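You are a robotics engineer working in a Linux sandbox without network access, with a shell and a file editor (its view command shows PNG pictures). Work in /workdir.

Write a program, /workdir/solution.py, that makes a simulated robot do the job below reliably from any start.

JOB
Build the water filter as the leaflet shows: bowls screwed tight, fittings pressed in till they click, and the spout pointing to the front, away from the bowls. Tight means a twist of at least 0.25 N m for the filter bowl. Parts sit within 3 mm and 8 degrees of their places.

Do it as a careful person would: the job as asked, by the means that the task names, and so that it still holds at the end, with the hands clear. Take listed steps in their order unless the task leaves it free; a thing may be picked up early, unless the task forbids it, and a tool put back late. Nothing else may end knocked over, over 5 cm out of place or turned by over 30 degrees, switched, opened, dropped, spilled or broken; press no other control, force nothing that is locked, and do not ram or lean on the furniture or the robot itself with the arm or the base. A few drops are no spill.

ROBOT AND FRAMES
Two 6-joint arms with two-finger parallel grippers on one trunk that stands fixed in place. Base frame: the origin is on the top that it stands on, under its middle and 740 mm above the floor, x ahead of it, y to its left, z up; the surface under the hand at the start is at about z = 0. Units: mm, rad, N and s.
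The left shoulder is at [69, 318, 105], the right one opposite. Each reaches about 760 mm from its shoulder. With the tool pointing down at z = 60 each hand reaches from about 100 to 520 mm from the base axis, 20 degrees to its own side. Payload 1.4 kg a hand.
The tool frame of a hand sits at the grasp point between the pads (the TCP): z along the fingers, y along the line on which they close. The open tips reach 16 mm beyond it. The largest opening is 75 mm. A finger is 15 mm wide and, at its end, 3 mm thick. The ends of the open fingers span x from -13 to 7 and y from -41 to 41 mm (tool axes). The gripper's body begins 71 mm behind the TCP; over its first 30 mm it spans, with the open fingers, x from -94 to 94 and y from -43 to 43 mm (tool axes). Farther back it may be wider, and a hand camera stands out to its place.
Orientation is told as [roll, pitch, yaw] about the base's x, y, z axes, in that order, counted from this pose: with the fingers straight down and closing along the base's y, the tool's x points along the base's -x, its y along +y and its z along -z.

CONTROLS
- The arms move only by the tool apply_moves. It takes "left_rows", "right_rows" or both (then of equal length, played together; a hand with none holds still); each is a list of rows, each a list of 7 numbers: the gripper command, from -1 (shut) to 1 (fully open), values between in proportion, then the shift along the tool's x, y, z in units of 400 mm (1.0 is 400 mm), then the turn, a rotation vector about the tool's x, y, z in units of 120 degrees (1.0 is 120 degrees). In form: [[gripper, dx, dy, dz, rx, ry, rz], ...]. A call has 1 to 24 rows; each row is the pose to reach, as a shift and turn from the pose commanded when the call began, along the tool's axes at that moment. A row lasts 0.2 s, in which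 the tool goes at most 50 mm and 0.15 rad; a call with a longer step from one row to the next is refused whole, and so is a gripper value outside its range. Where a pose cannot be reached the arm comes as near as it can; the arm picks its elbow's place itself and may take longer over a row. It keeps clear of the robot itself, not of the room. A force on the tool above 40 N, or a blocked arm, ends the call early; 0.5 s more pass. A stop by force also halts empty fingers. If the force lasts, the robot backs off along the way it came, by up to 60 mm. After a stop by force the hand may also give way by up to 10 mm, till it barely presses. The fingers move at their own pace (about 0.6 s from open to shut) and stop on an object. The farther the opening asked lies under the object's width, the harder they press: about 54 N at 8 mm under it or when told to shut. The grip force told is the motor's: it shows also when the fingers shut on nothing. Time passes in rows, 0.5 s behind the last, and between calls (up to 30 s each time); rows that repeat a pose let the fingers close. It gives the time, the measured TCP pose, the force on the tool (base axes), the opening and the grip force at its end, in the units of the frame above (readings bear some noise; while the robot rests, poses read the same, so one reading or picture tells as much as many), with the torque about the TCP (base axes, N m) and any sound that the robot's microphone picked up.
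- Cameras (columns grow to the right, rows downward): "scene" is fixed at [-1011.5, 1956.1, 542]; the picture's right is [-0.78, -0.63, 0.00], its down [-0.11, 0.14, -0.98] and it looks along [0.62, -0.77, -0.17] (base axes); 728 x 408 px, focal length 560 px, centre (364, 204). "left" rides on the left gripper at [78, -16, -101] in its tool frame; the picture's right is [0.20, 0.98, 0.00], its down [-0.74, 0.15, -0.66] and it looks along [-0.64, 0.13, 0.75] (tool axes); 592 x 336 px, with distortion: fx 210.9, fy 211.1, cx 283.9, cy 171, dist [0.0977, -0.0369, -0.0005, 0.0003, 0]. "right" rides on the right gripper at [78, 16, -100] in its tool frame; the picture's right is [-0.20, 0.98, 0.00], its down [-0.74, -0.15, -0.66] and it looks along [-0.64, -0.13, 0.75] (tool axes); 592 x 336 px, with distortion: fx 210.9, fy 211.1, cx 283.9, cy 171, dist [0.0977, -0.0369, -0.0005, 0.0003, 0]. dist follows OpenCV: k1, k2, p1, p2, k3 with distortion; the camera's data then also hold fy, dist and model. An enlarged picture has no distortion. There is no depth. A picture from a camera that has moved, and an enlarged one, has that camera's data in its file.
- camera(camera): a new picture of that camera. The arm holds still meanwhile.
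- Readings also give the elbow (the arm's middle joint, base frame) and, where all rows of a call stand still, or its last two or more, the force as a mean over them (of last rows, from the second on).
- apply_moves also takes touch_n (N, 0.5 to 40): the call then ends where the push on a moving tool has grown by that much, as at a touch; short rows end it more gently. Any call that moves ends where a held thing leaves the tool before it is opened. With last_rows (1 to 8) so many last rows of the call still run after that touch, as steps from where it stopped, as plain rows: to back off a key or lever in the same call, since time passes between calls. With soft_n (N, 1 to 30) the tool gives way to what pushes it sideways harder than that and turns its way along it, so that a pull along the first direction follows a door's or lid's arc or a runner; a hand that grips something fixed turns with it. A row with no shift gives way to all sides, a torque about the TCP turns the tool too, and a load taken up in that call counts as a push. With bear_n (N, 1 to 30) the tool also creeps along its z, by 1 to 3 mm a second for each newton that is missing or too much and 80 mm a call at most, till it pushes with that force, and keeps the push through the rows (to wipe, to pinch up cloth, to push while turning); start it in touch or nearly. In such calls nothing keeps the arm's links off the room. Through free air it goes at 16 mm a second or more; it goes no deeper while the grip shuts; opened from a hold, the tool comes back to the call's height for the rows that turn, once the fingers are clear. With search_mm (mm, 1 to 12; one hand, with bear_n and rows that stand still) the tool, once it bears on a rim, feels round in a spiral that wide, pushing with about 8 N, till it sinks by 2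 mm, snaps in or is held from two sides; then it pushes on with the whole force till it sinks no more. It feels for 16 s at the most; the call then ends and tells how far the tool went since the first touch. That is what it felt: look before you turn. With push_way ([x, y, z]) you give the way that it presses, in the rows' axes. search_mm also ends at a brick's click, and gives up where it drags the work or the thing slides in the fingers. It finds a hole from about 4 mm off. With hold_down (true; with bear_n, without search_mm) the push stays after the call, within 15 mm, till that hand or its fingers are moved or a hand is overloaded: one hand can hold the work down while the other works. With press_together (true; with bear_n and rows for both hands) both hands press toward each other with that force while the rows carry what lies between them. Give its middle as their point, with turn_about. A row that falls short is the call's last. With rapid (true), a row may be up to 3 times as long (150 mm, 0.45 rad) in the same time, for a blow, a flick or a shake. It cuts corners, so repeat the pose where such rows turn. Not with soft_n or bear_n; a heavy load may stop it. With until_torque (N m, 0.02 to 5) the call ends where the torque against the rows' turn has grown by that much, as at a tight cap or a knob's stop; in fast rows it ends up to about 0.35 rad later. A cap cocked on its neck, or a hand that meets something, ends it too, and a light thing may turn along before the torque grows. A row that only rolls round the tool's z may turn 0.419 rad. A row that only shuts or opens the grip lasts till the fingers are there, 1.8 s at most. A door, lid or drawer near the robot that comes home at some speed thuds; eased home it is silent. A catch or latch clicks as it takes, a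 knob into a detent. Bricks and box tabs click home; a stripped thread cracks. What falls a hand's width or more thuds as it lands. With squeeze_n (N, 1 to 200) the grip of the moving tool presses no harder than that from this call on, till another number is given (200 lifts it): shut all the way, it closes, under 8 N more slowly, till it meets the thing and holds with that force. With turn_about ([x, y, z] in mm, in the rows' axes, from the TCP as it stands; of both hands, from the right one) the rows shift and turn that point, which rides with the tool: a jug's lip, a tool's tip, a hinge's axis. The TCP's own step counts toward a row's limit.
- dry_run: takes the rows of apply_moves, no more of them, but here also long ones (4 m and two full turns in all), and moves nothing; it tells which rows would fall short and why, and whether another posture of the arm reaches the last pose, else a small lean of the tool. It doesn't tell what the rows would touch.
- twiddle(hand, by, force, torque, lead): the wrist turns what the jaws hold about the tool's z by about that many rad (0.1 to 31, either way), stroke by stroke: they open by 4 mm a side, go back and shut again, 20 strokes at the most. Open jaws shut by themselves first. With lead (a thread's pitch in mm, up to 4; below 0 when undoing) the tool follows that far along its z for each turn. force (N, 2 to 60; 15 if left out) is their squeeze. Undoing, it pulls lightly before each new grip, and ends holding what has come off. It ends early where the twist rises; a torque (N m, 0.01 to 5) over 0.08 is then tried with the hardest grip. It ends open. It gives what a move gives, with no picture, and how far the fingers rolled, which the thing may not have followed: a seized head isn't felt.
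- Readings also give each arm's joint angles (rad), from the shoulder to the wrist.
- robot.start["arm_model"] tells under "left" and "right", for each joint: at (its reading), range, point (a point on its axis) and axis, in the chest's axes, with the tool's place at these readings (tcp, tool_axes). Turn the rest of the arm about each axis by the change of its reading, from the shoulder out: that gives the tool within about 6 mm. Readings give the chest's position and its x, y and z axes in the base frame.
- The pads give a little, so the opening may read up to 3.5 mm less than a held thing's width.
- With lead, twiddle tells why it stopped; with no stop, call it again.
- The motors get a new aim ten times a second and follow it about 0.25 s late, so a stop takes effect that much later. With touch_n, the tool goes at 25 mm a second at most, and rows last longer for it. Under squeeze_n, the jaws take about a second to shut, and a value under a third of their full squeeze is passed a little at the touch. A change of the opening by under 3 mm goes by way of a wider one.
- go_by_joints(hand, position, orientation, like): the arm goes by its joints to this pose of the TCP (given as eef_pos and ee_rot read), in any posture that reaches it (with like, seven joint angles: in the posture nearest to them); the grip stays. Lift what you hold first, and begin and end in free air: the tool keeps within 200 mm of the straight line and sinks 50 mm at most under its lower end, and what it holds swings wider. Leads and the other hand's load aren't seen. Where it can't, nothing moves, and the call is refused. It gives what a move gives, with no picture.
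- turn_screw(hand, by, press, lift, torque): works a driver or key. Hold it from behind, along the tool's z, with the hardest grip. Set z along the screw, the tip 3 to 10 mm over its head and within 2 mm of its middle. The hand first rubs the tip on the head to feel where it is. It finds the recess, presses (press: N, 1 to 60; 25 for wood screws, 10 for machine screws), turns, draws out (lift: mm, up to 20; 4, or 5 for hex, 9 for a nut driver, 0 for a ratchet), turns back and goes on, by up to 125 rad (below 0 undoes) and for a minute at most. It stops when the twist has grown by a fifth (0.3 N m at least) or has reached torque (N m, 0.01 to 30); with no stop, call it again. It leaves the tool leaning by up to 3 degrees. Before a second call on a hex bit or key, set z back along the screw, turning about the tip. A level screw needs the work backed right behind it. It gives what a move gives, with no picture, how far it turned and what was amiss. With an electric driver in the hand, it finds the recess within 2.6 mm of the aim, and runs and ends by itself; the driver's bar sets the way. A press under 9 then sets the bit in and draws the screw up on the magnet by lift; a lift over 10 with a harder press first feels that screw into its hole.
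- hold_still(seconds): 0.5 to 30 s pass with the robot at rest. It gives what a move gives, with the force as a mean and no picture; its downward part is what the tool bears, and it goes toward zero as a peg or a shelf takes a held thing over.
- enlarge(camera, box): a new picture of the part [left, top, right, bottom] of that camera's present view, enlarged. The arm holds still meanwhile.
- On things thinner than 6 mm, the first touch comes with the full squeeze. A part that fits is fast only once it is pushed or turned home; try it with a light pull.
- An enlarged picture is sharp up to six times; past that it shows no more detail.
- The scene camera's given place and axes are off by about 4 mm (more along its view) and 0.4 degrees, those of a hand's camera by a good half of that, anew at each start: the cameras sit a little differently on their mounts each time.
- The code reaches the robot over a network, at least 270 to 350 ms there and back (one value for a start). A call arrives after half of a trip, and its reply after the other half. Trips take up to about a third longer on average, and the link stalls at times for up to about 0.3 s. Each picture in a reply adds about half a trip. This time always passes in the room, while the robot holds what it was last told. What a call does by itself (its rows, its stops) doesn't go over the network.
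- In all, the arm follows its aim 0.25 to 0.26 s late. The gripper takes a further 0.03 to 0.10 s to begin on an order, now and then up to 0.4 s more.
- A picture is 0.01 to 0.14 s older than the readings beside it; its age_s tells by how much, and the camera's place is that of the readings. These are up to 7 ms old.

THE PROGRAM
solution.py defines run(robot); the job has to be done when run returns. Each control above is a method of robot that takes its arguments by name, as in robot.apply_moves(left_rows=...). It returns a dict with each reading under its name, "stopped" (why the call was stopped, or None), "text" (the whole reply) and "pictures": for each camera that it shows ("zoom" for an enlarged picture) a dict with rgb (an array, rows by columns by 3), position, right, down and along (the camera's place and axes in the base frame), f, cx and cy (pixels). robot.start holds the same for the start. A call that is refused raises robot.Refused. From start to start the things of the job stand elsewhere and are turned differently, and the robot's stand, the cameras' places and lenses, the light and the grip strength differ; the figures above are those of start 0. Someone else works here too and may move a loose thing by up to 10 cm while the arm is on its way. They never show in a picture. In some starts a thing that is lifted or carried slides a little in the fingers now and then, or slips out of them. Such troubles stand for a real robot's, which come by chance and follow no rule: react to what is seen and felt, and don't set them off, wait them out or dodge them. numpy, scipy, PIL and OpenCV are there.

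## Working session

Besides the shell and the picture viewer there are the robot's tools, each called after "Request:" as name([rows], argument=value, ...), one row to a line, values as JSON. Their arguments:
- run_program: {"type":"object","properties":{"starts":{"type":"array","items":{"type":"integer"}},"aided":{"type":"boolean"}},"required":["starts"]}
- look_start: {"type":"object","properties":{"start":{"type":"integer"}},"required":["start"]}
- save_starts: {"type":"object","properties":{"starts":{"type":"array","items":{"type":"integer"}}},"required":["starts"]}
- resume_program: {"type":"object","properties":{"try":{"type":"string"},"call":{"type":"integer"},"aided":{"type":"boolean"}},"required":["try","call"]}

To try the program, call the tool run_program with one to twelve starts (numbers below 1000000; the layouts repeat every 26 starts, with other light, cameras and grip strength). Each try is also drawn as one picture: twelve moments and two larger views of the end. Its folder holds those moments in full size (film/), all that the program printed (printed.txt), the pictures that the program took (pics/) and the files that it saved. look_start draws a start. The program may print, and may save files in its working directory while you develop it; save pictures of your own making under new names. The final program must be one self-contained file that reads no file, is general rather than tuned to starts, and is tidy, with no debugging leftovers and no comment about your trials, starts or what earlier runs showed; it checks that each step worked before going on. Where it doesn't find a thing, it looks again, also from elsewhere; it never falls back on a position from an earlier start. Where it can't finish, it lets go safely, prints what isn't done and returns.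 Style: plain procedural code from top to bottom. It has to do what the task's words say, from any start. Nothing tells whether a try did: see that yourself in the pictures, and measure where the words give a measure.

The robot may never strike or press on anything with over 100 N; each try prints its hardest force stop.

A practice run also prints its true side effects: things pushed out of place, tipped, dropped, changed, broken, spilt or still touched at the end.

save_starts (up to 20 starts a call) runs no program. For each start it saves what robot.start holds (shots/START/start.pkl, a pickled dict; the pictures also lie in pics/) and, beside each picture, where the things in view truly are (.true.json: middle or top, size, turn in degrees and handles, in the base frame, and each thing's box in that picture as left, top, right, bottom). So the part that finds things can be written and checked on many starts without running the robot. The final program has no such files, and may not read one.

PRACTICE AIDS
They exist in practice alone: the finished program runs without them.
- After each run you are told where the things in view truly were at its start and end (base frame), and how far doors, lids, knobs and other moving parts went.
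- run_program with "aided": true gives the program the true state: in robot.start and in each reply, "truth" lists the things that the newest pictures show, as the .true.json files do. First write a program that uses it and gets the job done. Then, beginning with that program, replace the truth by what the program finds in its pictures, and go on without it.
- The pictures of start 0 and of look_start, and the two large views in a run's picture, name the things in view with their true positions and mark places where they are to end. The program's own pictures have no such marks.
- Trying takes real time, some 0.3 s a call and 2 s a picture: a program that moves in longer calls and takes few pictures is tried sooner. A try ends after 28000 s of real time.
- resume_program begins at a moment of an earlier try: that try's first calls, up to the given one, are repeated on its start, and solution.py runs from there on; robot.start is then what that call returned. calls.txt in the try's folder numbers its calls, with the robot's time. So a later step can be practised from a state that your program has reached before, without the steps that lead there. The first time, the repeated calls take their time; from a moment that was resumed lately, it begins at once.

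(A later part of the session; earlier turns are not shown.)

```bash
cd /workdir && cat src/z_run.py t3.py t12.py dev/trace.py
```

```text
# ---------------------------------------------------------------- the job

MOVES_PER_STEP = 10
HELD_TRIES = 2


def begin(robot):
    """Takes stock of the arms and raises both from the table."""
    WORLD.update(robot=robot, base=None, base_moved=False, fitted=[], loose=[], sightings=[], doubted=[],
                 last_spot=None, clutter=None, clicked=False, variety=0, shunned=[],
                 fixtures=[block(shift(300, 100, 0), (400, 700, 145)), block(shift(700, 100, 0), (130, 700, 300))])
    for hand in SIDE:
        ARMS[hand] = {"error": np.zeros(len(ERROR_SPREAD)), "play": np.zeros(6), "way": np.zeros(6),
                      "sag": np.zeros(6), "grip": 1.0, "held": None, "lost": True,
                      "lens": robot.start["pictures"][hand]}
    take_readings(robot.start)
    for hand, arm in ARMS.items():
        arm["order"] = arm["read"].copy()
        arm["mount"] = inv(tool_now(hand)) @ camera_pose(arm["lens"])
    for hand in SIDE:
        tool, heading = tool_now(hand), about(2, ARMS[hand]["read"][0])
        lean = heading @ about(1, -28 * DEG) @ inv(heading)
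        glide(hand, pose((lean @ tool)[:3, :3], tool[:3, 3] + [0, 0, 95]), 25)
        renew_order(hand)


def survey():
    """Looks over the whole table with both hands."""
    seen, views = np.zeros(len(TABLE)), []
    for hand in SIDE:
        park(other_hand(hand))
        views += survey_arm(hand, seen)
    if WORLD["base"] is None:
        raise Trouble("the filter base wasn't found")
    take_stock(views)


def find_base():
    """Finds the base anew after it has been moved."""
    views = look_around(WORLD["base"][:3, 3], 150, 3)
    guesses = [WORLD["base"]] + [on_table(found["pose"]) for found in map(sight_base, views) if found]
    best = {"score": 0.0}
    for frame in guesses + [WORLD["base"] @ about(2, turn * DEG) for turn in (-7, 7, -14, 14)]:
        for reach in (7, 3):
            result = fit(views, assembly(), frame, (8, 8, 3, 0.01, 0.01, 0.06), reach)
            frame = result["pose"]
        best = max(best, result, key=lambda result: result["score"])
    if best["score"] < 0.3:
        raise Trouble("the filter base wasn't found")
    WORLD.update(base=on_table(best["pose"]), base_moved=False)


def look_for(kind, colour):
    """Looks for whatever has gone missing near where it was last, and for the wanted part everywhere."""
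    spot, WORLD["last_spot"] = WORLD["last_spot"], None
    if spot is not None and missing_parts():
        find_parts(chart(look_around(spot, 110, 4), spot[:2] - 180, spot[:2] + 180), 0.06, True)
    if not any((part["kind"], part["colour"]) == (kind, colour) for part in WORLD["loose"]):
        survey()


def holder():
    return next((hand for hand, arm in ARMS.items() if arm["held"]), None)


def put_aside(hand):
    """Lays the held part down where that is easiest as it is held."""
    held = ARMS[hand]["held"]
    kind, stations = held["kind"], free_stations(held)
    spins = about(2, np.zeros(1) if kind == "spout" else SPINS)
    worth = [rate(hand, kind, station @ spins @ inv(held["in_hand"]), 25, station_obstacles(hand, held, station)).max()
             for station in stations]
    lay_down(hand, stations[np.argmax(worth)] if any(worth) else held["pose"])


def check_seated(hand, part, seat):
    """Looks whether a part that was let go sits in its place. For a part that clicked or got tight it is
    enough that the pictures show nothing else."""
    kind, expected = part["kind"], WORLD["base"] @ seat
    views = [take_view(hand), take_view(hand, extent(kind, expected, 12))]
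    for again in (False, True):
        views = look_around(middle_of(kind, expected), 50, 2) if again else views
        frame = measure_seat(views, seat, part_rods(kind, expected))
        result = best_fit(views, kind, frame @ shift(0, 0, np.array([0, 4, 8])), (1.5, 1.5, 3, 0.03, 0.03, 0.05),
                          2.5, base_obstacles())
        off = inv(frame) @ result["pose"]
        in_place = (np.linalg.norm(off[:3, 3]) < 2.8 and off[2, 2] > np.cos(6 * DEG)
                    and (kind != "spout" or abs(spin_of(off)) < 6 * DEG))
        if result["score"] > 0.33 and in_place:
            return
    if result["score"] > 0.45:
        part["pose"] = result["pose"]
        raise Trouble(f"the {kind} doesn't sit right")
    if kind in ("ring", "cartridge") and not (in_place and result["score"] > 0.2):
        forget(part)
        raise Trouble(f"the {kind} isn't in its place")


def work_on(kind, colour, seat):
    """Makes one move towards a step. Tells whether the step is done."""
    if WORLD["base_moved"]:
        find_base()
    hand, started = holder(), False
    if hand is None:
        look_for(kind, colour)
        plan = plan_step(kind, colour, seat)
        hand, part = plan["hand"], plan["part"]
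        park(other_hand(hand))
        take(hand, part, plan["grasp"])
        started = plan["station"] is None and kind != "ring" and is_started(part["pose"], kind, seat)
        if not started:
            lift(hand)
        if plan["station"] is not None:
            lay_down(hand, plan["station"])
            return False
    held = ARMS[hand]["held"]
    if (held["kind"], held["colour"]) != (kind, colour) or held["tries"] >= HELD_TRIES:
        put_aside(hand)
        return False

    WORLD["clicked"] = False
    if started:
        frame = look_at_work(hand, seat)
    else:
        bring_over(hand, release_pose(kind, seat), RISE[kind])
        if kind == "bowl":
            line_up(hand, seat, CARTRIDGE_TOP - seat[2, 3])
        frame = line_up(hand, seat, ENTRY[kind])
    if kind == "ring":
        lower(hand, frame, RING_DROP)
    elif kind == "cartridge":
        push(hand, lower(hand, frame, 0), frame[:3, 3], 3)
    elif kind == "bowl":
        screw_on(hand, frame)
    else:
        click_in(hand, seat, frame)
    part = let_go(hand, frame)
    check_seated(hand, part, seat)
    forget(part)
    WORLD["fitted"].append({"kind": kind, "seat": seat})
    return True


def recover(seat):
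    """After a trouble: notes what the hands still hold, and draws them clear of the work."""
    for hand, arm in ARMS.items():
        held = arm["held"]
        if held and not is_holding(hand):
            WORLD["last_spot"] = middle_of(held["kind"], load_pose(hand))
            arm["held"] = held = None
        if held is None:
            if clearance(hand, joints_now(hand), arm["width"], thing_obstacles())[0] < 15:
                withdraw(hand, tool_now(hand) @ shift(0, 0, -BACK_OFF))
        elif is_started(load_pose(hand), held["kind"], seat) and (held["kind"] == "bowl" or WORLD["clicked"]):
            let_go(hand, load_pose(hand))
        else:
            held["tries"] += 1
            rise = RISE[held["kind"]] + 5 - offset_from(hand, WORLD["base"] @ seat)[2]
            withdraw(hand, shift(0, 0, max(rise, 0)) @ tool_now(hand))


def attempt(action, *arguments):
    """Runs an action and gives its result; if it meets a trouble, tells of it and gives None."""
    try:
        return action(*arguments)
    except (Trouble, WORLD["robot"].Refused) as trouble:
        print(f"trouble: {trouble}")
        return None


def do_step(name, kind, colour, seat):
    """Works on a step till it is done, varying the way after a trouble. Tells whether it is done."""
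    WORLD["variety"] = 0
    for _ in range(MOVES_PER_STEP):
        done = attempt(work_on, kind, colour, seat)
        if done:
            print(f"{name}: in place")
            return True
        if done is None:
            WORLD["variety"] += 0.05
            attempt(recover, seat)
    return False


def leave():
    """Puts down what is still held and raises the hands clear."""
    for _ in range(3):
        if holder():
            attempt(put_aside, holder())
    for hand in SIDE:
        attempt(park, hand)


def run(robot):
    attempt(begin, robot)
    for _ in range(3):
        if WORLD["clutter"] is None:
            attempt(survey)
    for step in STEPS if WORLD["clutter"] is not None else ():
        if not do_step(*step):
            break
    leave()
    left = [step[0] for step in STEPS[len(WORLD["fitted"]):]]
    print("not done: " + ", ".join(left) if left else "the water filter is built")
from D import *
for k in sys.argv[1:]:
    d=pickle.load(open(f'tmp/stock{k}.pkl','rb'));ARMS.update(d.pop('arms'));WORLD.update(d,fitted=[],variety=0,shunned=[]);o=[];t=time.time()
    for name,kind,colour,seat in STEPS:
        for n in range(5):
            try: p=plan_step(kind,colour,seat)
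            except Trouble as e: o.append(kind[:2]+'FAIL');break
            g=p['grasp'];txt='%s%.2f%s%d'%(p['part']['kind'][:2],p['worth'],p['hand'][0],np.arccos(-g[2,2])/DEG)
            if p['station'] is None: o.append(txt);WORLD['loose']=[q for q in WORLD['loose'] if q is not p['part']];break
            o.append(txt+'->(%d,%d,%d)'%(*middle_of(p['part']['kind'],p['station'])[:2],np.arccos(p['station'][2,2])/DEG));p['part']['pose']=p['station']
        WORLD['fitted'].append(dict(kind=kind,seat=seat))
    print(k,'%.0fs'%(time.time()-t),*o)
from t8 import *
ok=[];bad=[];C=collections.Counter()
for f in sorted(glob.glob('runs/030_*/dry.pkl')):
    rd,w,out=pickle.load(open(f,'rb'))
    for hand,path,g,t in out:
        path=path*([1]*6 if hand=='left' else [-1,1,1,1,-1,-1])
        m=re.search(r'short: row ([\d, ]+) \(row (\d+): ([^;]*); short by ([\d.]+)',t)
        k=int(m[2])-1 if m else 24;C[m[3][:28] if m else t[:20]]+=1
        ok+=list(path[max(k-3,0):k])
        if m and 'body' in m[3]: bad.append(path[k])
ok,bad=np.array(ok),np.array(bad);print(C)
pickle.dump((ok,bad),open('tmp/dry33.pkl','wb'))
G0=GUARDED.copy()
for op in (75,60,45,33):
    GUARDED[:10,1]=G0[:10,1]-np.sign(G0[:10,1])*(75-op)/2
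    print(op,'ok',np.percentile(body_room('left',ok),[0,1,5,25,50]),'bad',np.percentile(body_room('left',bad),[5,25,50,75,90,95,99,100]))
import pickle,time,json,glob,os,sys,functools,traceback,resource
np.set_printoptions(precision=1,suppress=True,linewidth=170)
_T=[None];_N=[0];_LAST={};_QUIET=[False]
def log(*a):
    if _T[0] is None: _T[0]=open('trace.txt','w')
    _print(*a,file=_T[0],flush=True)
_print=print
def print(*a): log('PRINT',*a);_print(f"[{_N[0]}]",*a) if not str(a[0]).endswith('in place') or 'trouble' in str(a[0]) else None
def six(f): return (to_six(f)/[1,1,1,DEG,DEG,DEG]).round(1).tolist()
def slim(v): return {k:(cv2.imencode('.jpg',x,[1,97])[1] if k=='rgb' else x) for k,x in v.items() if k not in('smooth','open','grey')}
class Proxy:
    def __init__(s,r): s.r=r;s.start=r.start;s.Refused=r.Refused
    def __getattr__(s,name):
        def call(**k):
            out=getattr(s.r,name)(**k);_N[0]+=1;_LAST.update({k:v for k,v in out.items() if k!='pictures'})
            h=[x for x in SIDE if x+'_rows' in k or k.get('hand')==x]
            if name=='dry_run': log(f"  #{_N[0]} dry",out['text'][:200].replace('\n',' '))
            elif h:
                h=h[0];extra=[l for l in out['text'].splitlines() if not l.startswith(('left_','right_','chest','time')) and 'joints allow' not in l]
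                log(f"  #{_N[0]} t={out['time']:.0f} {name[:5]} {h[0]} n={len(k.get(h+'_rows',[]))} p={out[h+'_eef_pos']} F={out[h+'_force']} M={out[h+'_moment']} w={out[h+'_width']} g={out[h+'_gripper_force']}",*extra)
            else: log(f"  #{_N[0]} {name} {k}")
            return out
        return call
def _world(): return {k:v for k,v in WORLD.items() if k not in('robot','sightings','views')}
def checkpoint(tag=''):
    w=_world();w['sightings']=WORLD['sightings']
    pickle.dump(dict(world=w,arms=ARMS,n=_N[0],rng=RANDOM.bit_generator.state),open(f'state_{_N[0]}.pkl','wb'))
    log('CHECKPOINT',_N[0],tag,'cpu %.0f'%time.process_time(),'mem',resource.getrusage(0).ru_maxrss//1000,time.strftime('%H:%M:%S'))
def restore(path,robot):
    d=pickle.load(open(path,'rb'));ARMS.update(d['arms']);WORLD.update(d['world'],robot=robot);_N[0]=d['n'];RANDOM.bit_generator.state=d['rng']
    take_readings(robot.start)
def overlay(view,shape,frame,img=None,scale=1,colour=(255,255,0)):
    cam=view_camera(view)
    img=cv2.resize(view['rgb'],None,fx=scale,fy=scale,interpolation=cv2.INTER_CUBIC) if img is None else img
    p,_=outline(shape,place(inv(frame),cam[:3,3]),view['f'])
    loc=place(inv(cam)@frame,p)
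    for u,v in (to_pixels(view,loc[loc[:,2]>10])+0.5)*scale-0.5:
        if abs(u)<5000 and abs(v)<5000: cv2.circle(img,(int(u*16),int(v*16)),8,colour,-1,cv2.LINE_AA,4)
    return img
_fit=fit;_BEST={}
def fit(views,shape,guess,*a,**k):
    r=_fit(views,shape,guess,*a,**k)
    if not _QUIET[0]:
        log(f"    fit {len(views)}v {len(shape)}b s={r['score']:.2f} n={r['count']} d={six(inv(guess)@r['pose'])}")
        v=views[-1]
        if 'n' in v:
            for n in [n for n in _BEST if n<v['n']-3]: del _BEST[n]
            b=_BEST.setdefault(v['n'],{})
            if r['score']>b.get(len(shape),(0,0,-1))[2]: b[len(shape)]=(shape,r['pose'],r['score'])
            pickle.dump(b,open(f"views/f{v['n']}.pkl",'wb'))
    return r
_take_view=take_view
def take_view(*a,**k):
    v=_take_view(*a,**k);v['n']=_N[0];os.makedirs('views',exist_ok=True)
    w=_world();w.pop('clutter')
    pickle.dump(dict(view=slim(v),arms={h:{k:x for k,x in a.items() if k!='lens'} for h,a in ARMS.items()},world=w),open(f'views/v{_N[0]}.pkl','wb'))
    return v
def traced(f,quiet=False):
    @functools.wraps(f)
    def g(*a,**k):
        log(f.__name__,*[x if isinstance(x,(str,int,float)) else x.get('kind') for x in a if isinstance(x,(str,int,float,dict))])
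        q=_QUIET[0];_QUIET[0]=q or quiet
        try: return f(*a,**k)
        finally: _QUIET[0]=q
    return g
for _n in 'take lift look_at_part bring_over let_go travel settle push measure_load line_up lay_down put_aside screw_on recover look_around find_base check_seated withdraw'.split(): globals()[_n]=traced(globals()[_n])
for _n in 'survey find_parts'.split(): globals()[_n]=traced(globals()[_n],True)
def after(name,show):
    f=globals()[name]
    def g(*a,**k):
        r=f(*a,**k);log(*show(r,*a));return r
    globals()[name]=g
def _loose(): return ' '.join('%s/%s(%d,%d,%d|%d)%.2f'%(p['kind'][:4],p['colour'][:3],*middle_of(p['kind'],p['pose']),np.arccos(np.clip(p['pose'][2,2],-1,1))/DEG,p.get('worth',0)) for p in WORLD['loose'])
after('find_parts',lambda r,*a:('LOOSE',_loose(),'BASE',six(WORLD['base'])))
after('plan_step',lambda p,*a:('PLAN',a[0],a[1],p['part']['kind'],'%.2f'%p['worth'],p['hand'],'lean %.0f'%(np.arccos(-p['grasp'][2,2])/DEG),'z %.0f'%p['grasp'][2,3],'from',p['part']['pose'][:3,3],'station',None if p['station'] is None else six(p['station'])))
after('look_at_work',lambda f,hand,seat:('AT',six(inv(f)@load_pose(hand)),'seat off',six(inv(WORLD['base']@seat)@f)[:3]))
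after('enter',lambda r,hand,m:('ENTER',r,offset_from(hand,m)))
after('stroke_range',lambda r,hand,f,g,s:('RANGE',(np.array(r)-s)/DEG))
after('turn_bowl',lambda r,hand,f,g,a,b,*st:('TURN %.2f of %.2f twist %.2f'%(a-r,a-b,twist(hand,f)),offset_from(hand,f),'z %.1f'%f[2,3]))
after('best_fit',lambda r,v,kind,g,*a:('BEST',kind,'%.2f'%r['score'],r['count'],six(inv(g[0])@r['pose'])))
_send=send
def send(hand,*a,**k):
    try: return _send(hand,*a,**k)
    finally:
        e=(ARMS[hand]['order']-ARMS[hand]['read'])/DEG
        if np.abs(e).max()>2.8: log('LAG',e.round().astype(int).tolist())
_work_on=work_on
def work_on(kind,colour,seat):
    checkpoint(kind+' '+colour)
    return _work_on(kind,colour,seat)
_run=run
def guarded(f,*a):
    try: f(*a)
    except Exception: _print(traceback.format_exc()[-700:]);log(traceback.format_exc())
    log('END t=',_LAST.get('time'),'cpu %.0f'%time.process_time(),time.strftime('%H:%M:%S'))
def run(robot): guarded(_run,Proxy(robot))
def quick(robot,run,steps):
    """Skips the survey: takes calibration and places from the first checkpoint of an earlier run."""
    path=min(glob.glob(f'/workdir/runs/{run}/state_*.pkl'),key=lambda f:int(f.split('_')[-1][:-4]))
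    d=pickle.load(open(path,'rb'));begin(robot)
    for h in SIDE: ARMS[h]['error']=d['arms'][h]['error']
    for h in SIDE: park(h)
    WORLD.update({k:d['world'][k] for k in('base','loose','fixtures','clutter')})
    STEPS[:]=[STEPS[k] for k in steps]+[s for k,s in enumerate(STEPS) if k not in steps]
    for step in STEPS[:len(steps)]:
        if not do_step(*step): break
    leave()
def go_on(path,robot):
    restore(path,Proxy(robot))
    for step in STEPS[len(WORLD['fitted']):]:
        if not do_step(*step): break
    leave()
```

```bash
cd /workdir && cat src/f_see.py src/g_survey.py
```

```text
# ---------------------------------------------------------------- pictures

def camera_pose(picture):
    u, _, v = np.linalg.svd(np.stack([picture["right"], picture["down"], picture["along"]], 1))
    return pose(u @ v, picture["position"])


def lens(picture, squared):
    k = picture.get("dist", (0, 0))
    squared = np.minimum(squared, 3.2)
    return 1 + k[0] * squared + k[1] * squared ** 2


def to_pixels(view, points):
    """Points in the camera's frame to columns and rows."""
    flat = points[..., :2] / np.maximum(points[..., 2:], 1e-3)
    flat = flat * lens(view, (flat ** 2).sum(-1, keepdims=True))
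    return flat * [view["f"], view.get("fy", view["f"])] + [view["cx"] - 0.5, view["cy"] - 0.5]


def to_rays(view, pixels):
    bent = (pixels - [view["cx"] - 0.5, view["cy"] - 0.5]) / [view["f"], view.get("fy", view["f"])]
    flat = bent
    for _ in range(10):
        flat = bent / lens(view, (flat ** 2).sum(-1, keepdims=True))
    return unit(np.concatenate([flat, np.ones_like(flat[..., :1])], -1))


def pick(image, pixels, outside=0):
    """The image's values at any array of pixel places."""
    flat = np.clip(pixels.reshape(-1, 2), -9, 9999).astype(np.float32)
    padded = np.pad(flat, ((0, 512 - len(flat) % 512), (0, 0))).reshape(-1, 512, 2)
    values = cv2.remap(image, padded, None, cv2.INTER_LINEAR, borderValue=(outside,) * 4)
    return values.reshape(-1, *image.shape[2:])[:len(flat)].reshape(pixels.shape[:-1] + image.shape[2:])


def view_camera(view):
    """The true pose of the camera that took a picture, by the present calibration."""
    hand = view["hand"]
    return tool_at(hand, true_joints(ARMS[hand]["error"], view["read"])) @ camera_mount(hand)


def open_pixels(view, hand, opening, shape):
    """1 where the hand's own fingers and palm don't hide the room."""
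    mask = np.ones(shape, np.float32)
    outline = np.array([(7, 3, 16), (-3, 3, 16), (7, 8, -10), (-27, 8, -10), (7, 23, -60), (-52, 16, -38)])
    finger = np.vstack([outline, outline * [1, 0, 1]]) + [0, opening / 2, 0]
    palm = np.array(list(itertools.product((-95, 7), (-62, 62), (-58, -72))))
    for points in (finger, finger * [1, -1, 1], palm):
        pixels = to_pixels(view, place(inv(camera_mount(hand)), points))
        cv2.fillConvexPoly(mask, cv2.convexHull(np.clip(pixels, -9999, 9999).astype(np.int32)), 0)
    return cv2.erode(mask, np.ones((2 * int(view["f"] / 130) + 1,) * 2))


def take_view(hand, points=None):
    """A picture from a hand's camera; with points (base frame), one enlarged around them."""
    arm, robot = ARMS[hand], WORLD["robot"]
    if points is None:
        picture = robot.camera(camera=hand)["pictures"][hand]
    else:
        pixels = to_pixels(arm["lens"], place(inv(tool_now(hand) @ camera_mount(hand)), points))
        size = np.array(arm["lens"]["rgb"].shape[1::-1])
        low, high = np.clip(pixels.min(0) - 14, 0, size), np.clip(pixels.max(0) + 14, 0, size)
        half = size * np.clip(((high - low) / size).max(), 0.25, 1) / 2
        middle = np.clip((low + high) / 2, half, size - half)
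        box = [int(round(value)) for value in np.r_[middle - half, middle + half]]
        picture = robot.enlarge(camera=hand, box=box)["pictures"]["zoom"]
    read = solve_joints(hand, camera_pose(picture) @ inv(arm["mount"]))
    view = dict(picture, hand=hand, opening=arm["width"],
                read=(arm["read"] if np.isnan(read).any() else read) + arm["play"])
    return prepare(view)


def prepare(view):
    """Adds to a picture its unhidden part, a smoothed copy (64 steps a level), and the table's grey in that."""
    rgb = view["smooth"] = cv2.GaussianBlur(view["rgb"].astype(np.uint16) * 64 + 128, (7, 7), 0.7)
    view["open"] = open_pixels(view, view["hand"], view["opening"], rgb.shape[:2])
    pale = (view["open"] > 0) & (rgb.min(2) > 0.72 * rgb.max(2)) & (rgb[..., 1] < 1.1 * rgb[..., ::2].max(2))
    view["grey"] = np.float32(np.median(rgb[pale], 0) if pale.sum() > 500 else [9000] * 3)
    return view


def tone_of(smooth):
    """The tones in which edges are sought: colour counts twice as much as brightness."""
    return np.log(smooth + np.float32(1472)) @ np.float32(1.2 * np.eye(3) - 0.2)


# ---------------------------------------------------------------- fitting outlines

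def is_inside(body, points):
    r, z, outer, inner = np.hypot(points[..., 0], points[..., 1]), points[..., 2], body["outer"], body["inner"]
    inside = (z > outer[0, 1] + 0.2) & (z < outer[-1, 1] - 0.2) & (r < np.interp(z, outer[:, 1], outer[:, 0]) - 0.2)
    return inside & (r > np.interp(z, inner[:, 1], inner[:, 0]) + 0.2) if len(inner) else inside


def lathe_edges(body, eye, step):
    """Points and directions of a lathe's circles, and of its sides as seen from the eye."""
    points, directions = [np.zeros((0, 3))], [np.zeros((0, 3))]
    for r, z in body["circles"]:
        a = np.linspace(0, 2 * np.pi, int(np.clip(2 * np.pi * r / step, 8, 100)), endpoint=False)
        points.append(np.stack([r * np.cos(a), r * np.sin(a), 0 * a + z], 1))
        directions.append(np.stack([-np.sin(a), np.cos(a), 0 * a], 1))
    for (r0, z0), (r1, z1) in zip(body["outer"], body["outer"][1:]):
        cosine = (r0 + (r1 - r0) / (z1 - z0) * (eye[2] - z0)) / np.hypot(eye[0], eye[1])
        if z1 - z0 >= 4 and abs(cosine) < 1:
            count = int(np.clip((z1 - z0) / step, 2, 60))
            for a in np.arctan2(eye[1], eye[0]) + np.array([1, -1]) * np.arccos(cosine):
                start, end = (np.array([r * np.cos(a), r * np.sin(a), z]) for r, z in ((r0, z0), (r1, z1)))
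                points.append(start + (np.arange(count)[:, None] + 0.5) / count * (end - start))
                directions.append(np.tile(unit(end - start), (count, 1)))
    return np.vstack(points), np.vstack(directions)


def outline(shape, eye, focal):
    """The edges of a shape that it doesn't hide itself, about four pixels apart, in the shape's frame."""
    points, directions = [], []
    for body, at in shape:
        local = place(inv(at), eye)
        p, d = lathe_edges(body, local, max(1.0, 4 * np.linalg.norm(local) / focal))
        points.append(place(at, p))
        directions.append(d @ at[:3, :3].T)
    points, directions = np.vstack(points), np.vstack(directions)
    rays = points[:, None] + unit(eye - points)[:, None] * np.r_[0.7, 1.5:15:1.5, 15:120:5][:, None]
    shown = np.ones(len(points), bool)
    for body, at in shape:
        shown &= ~is_inside(body, place(inv(at), rays)).any(1)
    return points[shown], directions[shown]


def in_sight(points, eye, obstacles):
    rays = points[:, None] + (eye - points)[:, None] * np.linspace(0.02, 0.9, 28)[:, None]
    shown = np.ones(len(points), bool)
    for obstacle in obstacles:
        shown &= distances(rays, obstacle).min(1) > 0
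    return shown


def find_edges(view, pixels, normals, spread):
    """Along each normal, the offset of the best edge near the pixel, and how distinct it is (0 to 1)."""
    reach = int(2.5 * spread) + 3
    steps = np.arange(-reach, reach + 0.1, 0.5)
    lines = pixels[:, None] + normals[:, None] * steps[:, None]
    along = (normals[:, ::-1] * [1, -1])[:, None]
    lines = np.clip(np.array([lines - along, lines, lines + along]), 0, np.array(view["open"].shape[::-1]) - 1)
    tones = tone_of(pick(view["smooth"], lines)).mean(0)
    slope = np.linalg.norm(tones[:, 2:] - tones[:, :-2], axis=2)
    inner, steps = slope[:, 1:-1], steps[2:-2]
    distinct = np.where((inner >= slope[:, :-2]) & (inner > slope[:, 2:]), inner ** 2 / (inner ** 2 + 0.04 ** 2), 0)
    best = (distinct * np.sqrt(inner) * np.exp(-0.5 * (steps / spread) ** 2)).argmax(1)
    a, b, c = (slope[np.arange(len(best)), best + k] for k in range(3))
    between = np.clip(0.25 * (a - c) / np.minimum(a - 2 * b + c, -1e-6), -0.25, 0.25)
    return steps[best] + between, distinct[np.arange(len(best)), best]


def fit(views, shape, guess, doubt, search=3.0, hiders=()):
    """Moves a shape from its guessed pose till its edges lie on the pictures' edges. The doubt is the guess's
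    spread along and about its own axes, search the distance in mm over which an edge is sought.
    Gives the pose, the share of edges found, their number, and the weight of the measurement."""
    cameras = [view_camera(view) for view in views]
    six, prior, samples = np.zeros(6), np.diag(1 / np.square(doubt)), []
    for turn, share in enumerate((1, 0.8, 0.6, 0.45, 0.3, 0.15, 0, 0)):
        frame = guess @ from_six(six)
        if turn % 4 == 0:
            samples = []
            for view, camera in zip(views, cameras):
                points, directions = outline(shape, place(inv(frame), camera[:3, 3]), view["f"])
                seen = pick(view["open"], to_pixels(view, place(inv(camera) @ frame, points))) > 0.99
                seen[seen] = in_sight(place(frame, points[seen]), camera[:3, 3], hiders)
                if seen.sum() >= 6:
                    samples.append((view, inv(camera), points[seen], directions[seen]))
            if not samples:
                return {"pose": guess, "score": 0.0, "count": 0, "weight": np.zeros((6, 6))}
        rows = []
        for view, to_camera, points, directions in samples:
            local = place(to_camera @ frame, points)
            pixels = to_pixels(view, local)
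            normals = unit(to_pixels(view, place(to_camera @ frame, points + 0.1 * directions)) - pixels + 1e-9)
            normals = normals[:, ::-1] * [1, -1]
            scale = view["f"] / np.linalg.norm(local, axis=1).mean()
            least = max(1.0, 0.35 * scale)
            spread = least + share * max(search * scale - least, 0)
            offsets, distinct = find_edges(view, pixels, normals, spread)
            pulls = np.stack([((to_pixels(view, place(to_camera @ frame, points + 0.01 * e)) - pixels) * normals).sum(1)
                              for e in np.eye(3)], 1) / 0.01
            rows.append(np.c_[np.c_[pulls, np.cross(points, pulls), offsets] / spread, distinct])
        slopes, offsets, distinct = (np.vstack(rows)[:, k] for k in (slice(6), 6, 7))
        change = np.zeros(6)
        for _ in range(4):
            weights = distinct / (1 + 4 * (offsets - slopes @ change) ** 2)
            weight = slopes.T @ (slopes * weights[:, None])
            change = np.linalg.solve(weight + prior, slopes.T @ (weights * offsets) - prior @ six)
        six = to_six(from_six(six) @ from_six(change))
    found = distinct * (np.abs(offsets - slopes @ change) < 0.8)
    return {"pose": guess @ from_six(six), "score": found.mean(), "count": len(found), "weight": weight}


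# ---------------------------------------------------------------- colours

# Hue, its tolerance, and the least and greatest saturation.
TINTS = {"red": (0, 13, 0.45, 2), "orange": (24, 11, 0.52, 2), "blue": (217, 17, 0.42, 2),
         "wood": (22, 12, 0.3, 0.7), "yellow": (46, 10, 0.42, 2), "purple": (272, 25, 0.25, 2)}


def colour_map(rgb, grey, colour):
    """How well each pixel has a colour (0 to 1), given the table's grey in that picture."""
    hue, strength, value = cv2.split(cv2.cvtColor(np.float32(rgb / grey), cv2.COLOR_RGB2HSV))

    def over(x, limit, soft):
        return np.clip((x - limit) / soft + 0.5, 0, 1)
    if colour == "black":
        return over(-value, -0.6, 0.15) * over(-strength, -0.35, 0.1)
    if colour == "white":
        return over(value, 1.1, 0.2) * over(-strength, -0.2, 0.1)
    if colour == "chrome":
        return over(value, 0.55, 0.2) * over(-strength, -0.35, 0.2)
    if colour == "grey":
        return over(value, 0.55, 0.2) * over(-strength, -0.15, 0.06)
    middle, width, least, most = TINTS[colour]
    return (over(-np.abs((hue - middle + 180) % 360 - 180), -width, 4) * over(strength, least, 0.1)
            * over(-strength, -most, 0.1) * (value > 0.15))


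# ---------------------------------------------------------------- calibration on the base

def colour_spots(view, colour, height):
    """Where the small blobs of a colour would be if they were at this height."""
    mask = (colour_map(view["smooth"], view["grey"], colour) * view["open"] > 0.5).astype(np.uint8)
    _, _, stats, middles = cv2.connectedComponentsWithStats(mask)
    camera = view_camera(view)
    rays = to_rays(view, middles[1:]) @ camera[:3, :3].T
    far = (height - camera[2, 3]) / np.minimum(rays[:, 2], -1e-3)
    size = np.sqrt(stats[1:, 4]) * far / view["f"]
    return (camera[:3, 3] + far[:, None] * rays)[(size > 11) & (size < 45) & (far < 700)]


def sight_base(view):
    """Finds the base in one picture from its orange, blue and red ports, wherever it stands."""
    spots = [colour_spots(view, colour, PORT_TOP - 5) for colour in ("orange", "blue", "red")]
    guesses, span = [], PORTS[2][0] - PORTS[0][0]
    for orange, blue, red in itertools.product(*spots):
        wrong = np.linalg.norm(orange + red - 2 * blue) + 0.5 * abs(np.linalg.norm(red - orange) - span)
        if wrong < 45:
            guesses.append((wrong, orange, blue, red))
    best, eye = None, view_camera(view)[:3, 3]
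    for _, *found in sorted(guesses, key=lambda guess: guess[0])[:3]:
        orange, _, red = found = eye + (np.array(found) - eye) * span / np.linalg.norm(found[2] - found[0])
        guess = (pose(place=found.mean(0)) @ about(2, np.arctan2(*(red - orange)[1::-1]))
                 @ shift(-PORTS[1][0], -PORTS[1][1], 5 - PORT_TOP))
        for tilt in (0, -0.07, 0.07):
            line = shift(0, PORTS[1][1], PORT_TOP - 5)
            result = {"pose": guess @ line @ about(0, tilt) @ inv(line)}
            for reach in (6, 2):
                result = fit([view], assembly(), result["pose"], (15, 15, 15, 0.1, 0.1, 0.1), reach)
            if result["count"] > 80 and result["score"] > (best["score"] if best else 0.55):
                best = result
            if best and best["score"] > 0.7:
                return best
    return best


def calibrate():
    """Finds the arms' errors and the base's place that best explain all sightings of the base. In the
    middle of an arm's range, with the tool pointing down, its readings of place are nearly true."""
    count, base = len(ERROR_SPREAD), WORLD["base"]
    x = np.r_[ARMS["left"]["error"], ARMS["right"]["error"], base[:2, 3], np.arctan2(base[1, 0], base[0, 0])]
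    prior = np.diag(np.r_[ERROR_SPREAD, ERROR_SPREAD, 1e6, 1e6, 1e3] ** -2)
    terms = [(hand, None, None, np.eye(3) / 2.5 ** 2) for hand in SIDE]
    for view, seen, weight in WORLD["sightings"]:
        spread = inv(weight + 1e-6 * np.eye(6)) + np.diag(np.r_[[0.5] * 3, [0.1 * DEG] * 3] ** 2)
        terms.append((view["hand"], view, inv(seen), inv(spread)))

    def adopt(x):
        ARMS["left"]["error"], ARMS["right"]["error"] = x[:count], x[count:-3]
        WORLD["base"] = shift(x[-3], x[-2], 0) @ about(2, x[-1])

    def mismatch(x, hand, view, unseen):
        adopt(x)
        if view is None:
            return (tool_at(hand, true_joints(ARMS[hand]["error"], HOME)) - links(hand, HOME)[-1])[:3, 3]
        return to_six(unseen @ inv(view_camera(view)) @ WORLD["base"])

    for turn in range(5):
        matrix, vector = prior.copy(), -prior @ x
        for *term, weight in terms:
            residual = mismatch(x, *term)
            first = 0 if term[0] == "left" else count
            slopes = np.zeros((len(residual), len(x)))
            for k in [*range(first, first + count), -3, -2, -1]:
                slopes[:, k] = (mismatch(x + 1e-5 * np.eye(len(x))[k], *term) - residual) / 1e-5
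            weight = weight / (1 + (turn > 1) * residual @ weight @ residual / 20)
            matrix += slopes.T @ weight @ slopes
            vector -= slopes.T @ weight @ residual
        x = x + np.linalg.solve(matrix, vector)
    adopt(x)


def add_sighting(view):
    """Adds a picture to the calibration if the base shows in it, sharpened by an enlarged one."""
    result = sight_base(view)
    if result is None and sum(v["hand"] == view["hand"] for v, _, _ in WORLD["sightings"]) >= 3:
        result = fit([view], BASE, WORLD["base"], (5, 5, 5, 0.015, 0.015, 0.015), 5)
        result = result if result["score"] > 0.6 and result["count"] > 60 else None
    if result is None:
        return
    marks = place(result["pose"], [(x + dx, y + dy, z) for x, y in PORTS + HEADS
                                   for dx, dy, z in ((-15, -15, DECK), (15, 15, DECK), (0, 0, PEG_TOP))])
    zoom = take_view(view["hand"], marks)
    sharper = fit([zoom], BASE, result["pose"], (5, 5, 5, 0.03, 0.03, 0.03), 2)
    if sharper["score"] > 0.5:
        view, result = zoom, sharper
    if WORLD["base"] is None:
        WORLD["base"] = result["pose"]
    WORLD["sightings"].append(({"hand": view["hand"], "read": view["read"]},
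                               inv(view_camera(view)) @ result["pose"], result["weight"]))
    calibrate()


# ---------------------------------------------------------------- looking round

TABLE = np.array(list(itertools.product(np.arange(30, 600, 40), np.arange(-290, 640, 40), [20.0])))


def look_outs(hand):
    """Postures, high above everything, from which the hand's camera looks down."""
    q = RANDOM.uniform([-1.7, -0.7, 0.6, 0.3, -0.9, -1.95], [1.7, 0.9, 2.0, 1.42, 0.9, 1.95], (30000, 6))
    tools = tool_at(hand, q)
    tips = place(tools, [(0, 40, 16), (0, -40, 16), (-94, 60, -52), (-94, -60, -52), (90, 0, -95)])
    lowest = tips[..., 2].min(1)
    keep = ((lowest > 180) & (lowest < 290) & (tips[..., 0].max(1) < 530) & (tips[..., 0].min(1) > 40)
            & (tips[..., 1].max(1) < 680) & (tips[..., 1].min(1) > -380) & ((tools @ [-0.35, 0, 0.93, 0])[:, 2] < -0.6))
    q = q[keep][:1200]
    return q[clearance(hand, q, FULL_OPENING, robot_obstacles(hand) + thing_obstacles(), load_balls(hand)) > 30]


def sight_quality(hand, q, points):
    """For each posture and point, how well the camera would see it (0 to 1), and the direction of sight."""
    arm = ARMS[hand]
    cameras = tool_at(hand, q) @ camera_mount(hand)
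    local = place(inv(cameras), points)
    shown = cv2.erode(open_pixels(arm["lens"], hand, arm["width"], arm["lens"]["rgb"].shape[:2]),
                      np.ones((25, 25)), borderValue=0)
    rays = unit(points - cameras[:, None, :3, 3])
    return (pick(shown, to_pixels(arm["lens"], local)) * np.clip(350 / np.linalg.norm(local, axis=-1), 0, 1) ** 2
            * np.clip(-rays[..., 2] / 0.8, 0, 1) ** 2), rays


def survey_arm(hand, seen):
    """Takes pictures till the arm is calibrated and has covered its side of the table."""
    pool, visited, views = look_outs(hand), [], []
    own = np.clip(1 + SIDE[hand] * (TABLE[:, 1] - 50) / 200, 0.05, 1)
    for turn in range(16):
        quality, _ = sight_quality(hand, pool, TABLE)
        gain = quality @ (own * 0.4 ** seen)
        sightings = sum(view["hand"] == hand for view, _, _ in WORLD["sightings"])
        if sightings >= 6 and gain.max() < 6:
            break
        worth = gain / gain.max()
        if WORLD["base"] is None:
            worth = quality @ (0.4 ** seen * (np.abs(TABLE[:, 0] - 380) < 100) * (np.abs(TABLE[:, 1] - 200) < 260))
        elif sightings < 6:
            marks = place(WORLD["base"], [(*spot, PORT_TOP) for spot in PORTS + HEADS])
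            sight = sight_quality(hand, pool, marks)[0]
            worth = (0.5 + worth) * np.sqrt(sight[:, :3].min(1) * sight.mean(1))
        if visited:
            worth = worth * np.clip(np.linalg.norm(pool[:, None] - visited, axis=-1).min(1), 0, 1.2)
        cost = np.abs(pool - joints_now(hand)).max(1)
        visited.append(pool[(worth / (1 + 0.1 * cost)).argmax()])
        travel(hand, visited[-1])
        views.append(take_view(hand))
        if WORLD["clutter"] is None:
            add_sighting(views[-1])
        seen += sight_quality(hand, joints_now(hand)[None], TABLE)[0][0]
    return views


def look_around(spot, radius, count):
    """Pictures of the surroundings of a spot on the table, from several sides."""
    hand = "left" if spot[1] > 0 else "right"
    hand = hand if ARMS[hand]["held"] is None else other_hand(hand)
    park(other_hand(hand))
    points = np.array([(spot[0] + x, spot[1] + y, 20) for x in (-radius, 0, radius) for y in (-radius, 0, radius)])
    pool = look_outs(hand)
    quality, rays = sight_quality(hand, pool, points)
    views, wanted = [], np.ones_like(quality)
    for _ in range(count):
        best = (quality * wanted).sum(1).argmax()
        travel(hand, pool[best])
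        views.append(take_view(hand, None if radius > 60 else np.vstack([points, points + [0, 0, 120]])))
        wanted *= 1 - np.sqrt(quality[best]) * (0.3 + 0.65 * np.exp(-((rays - rays[best]) ** 2).sum(-1) / 0.3 ** 2))
    return views
```

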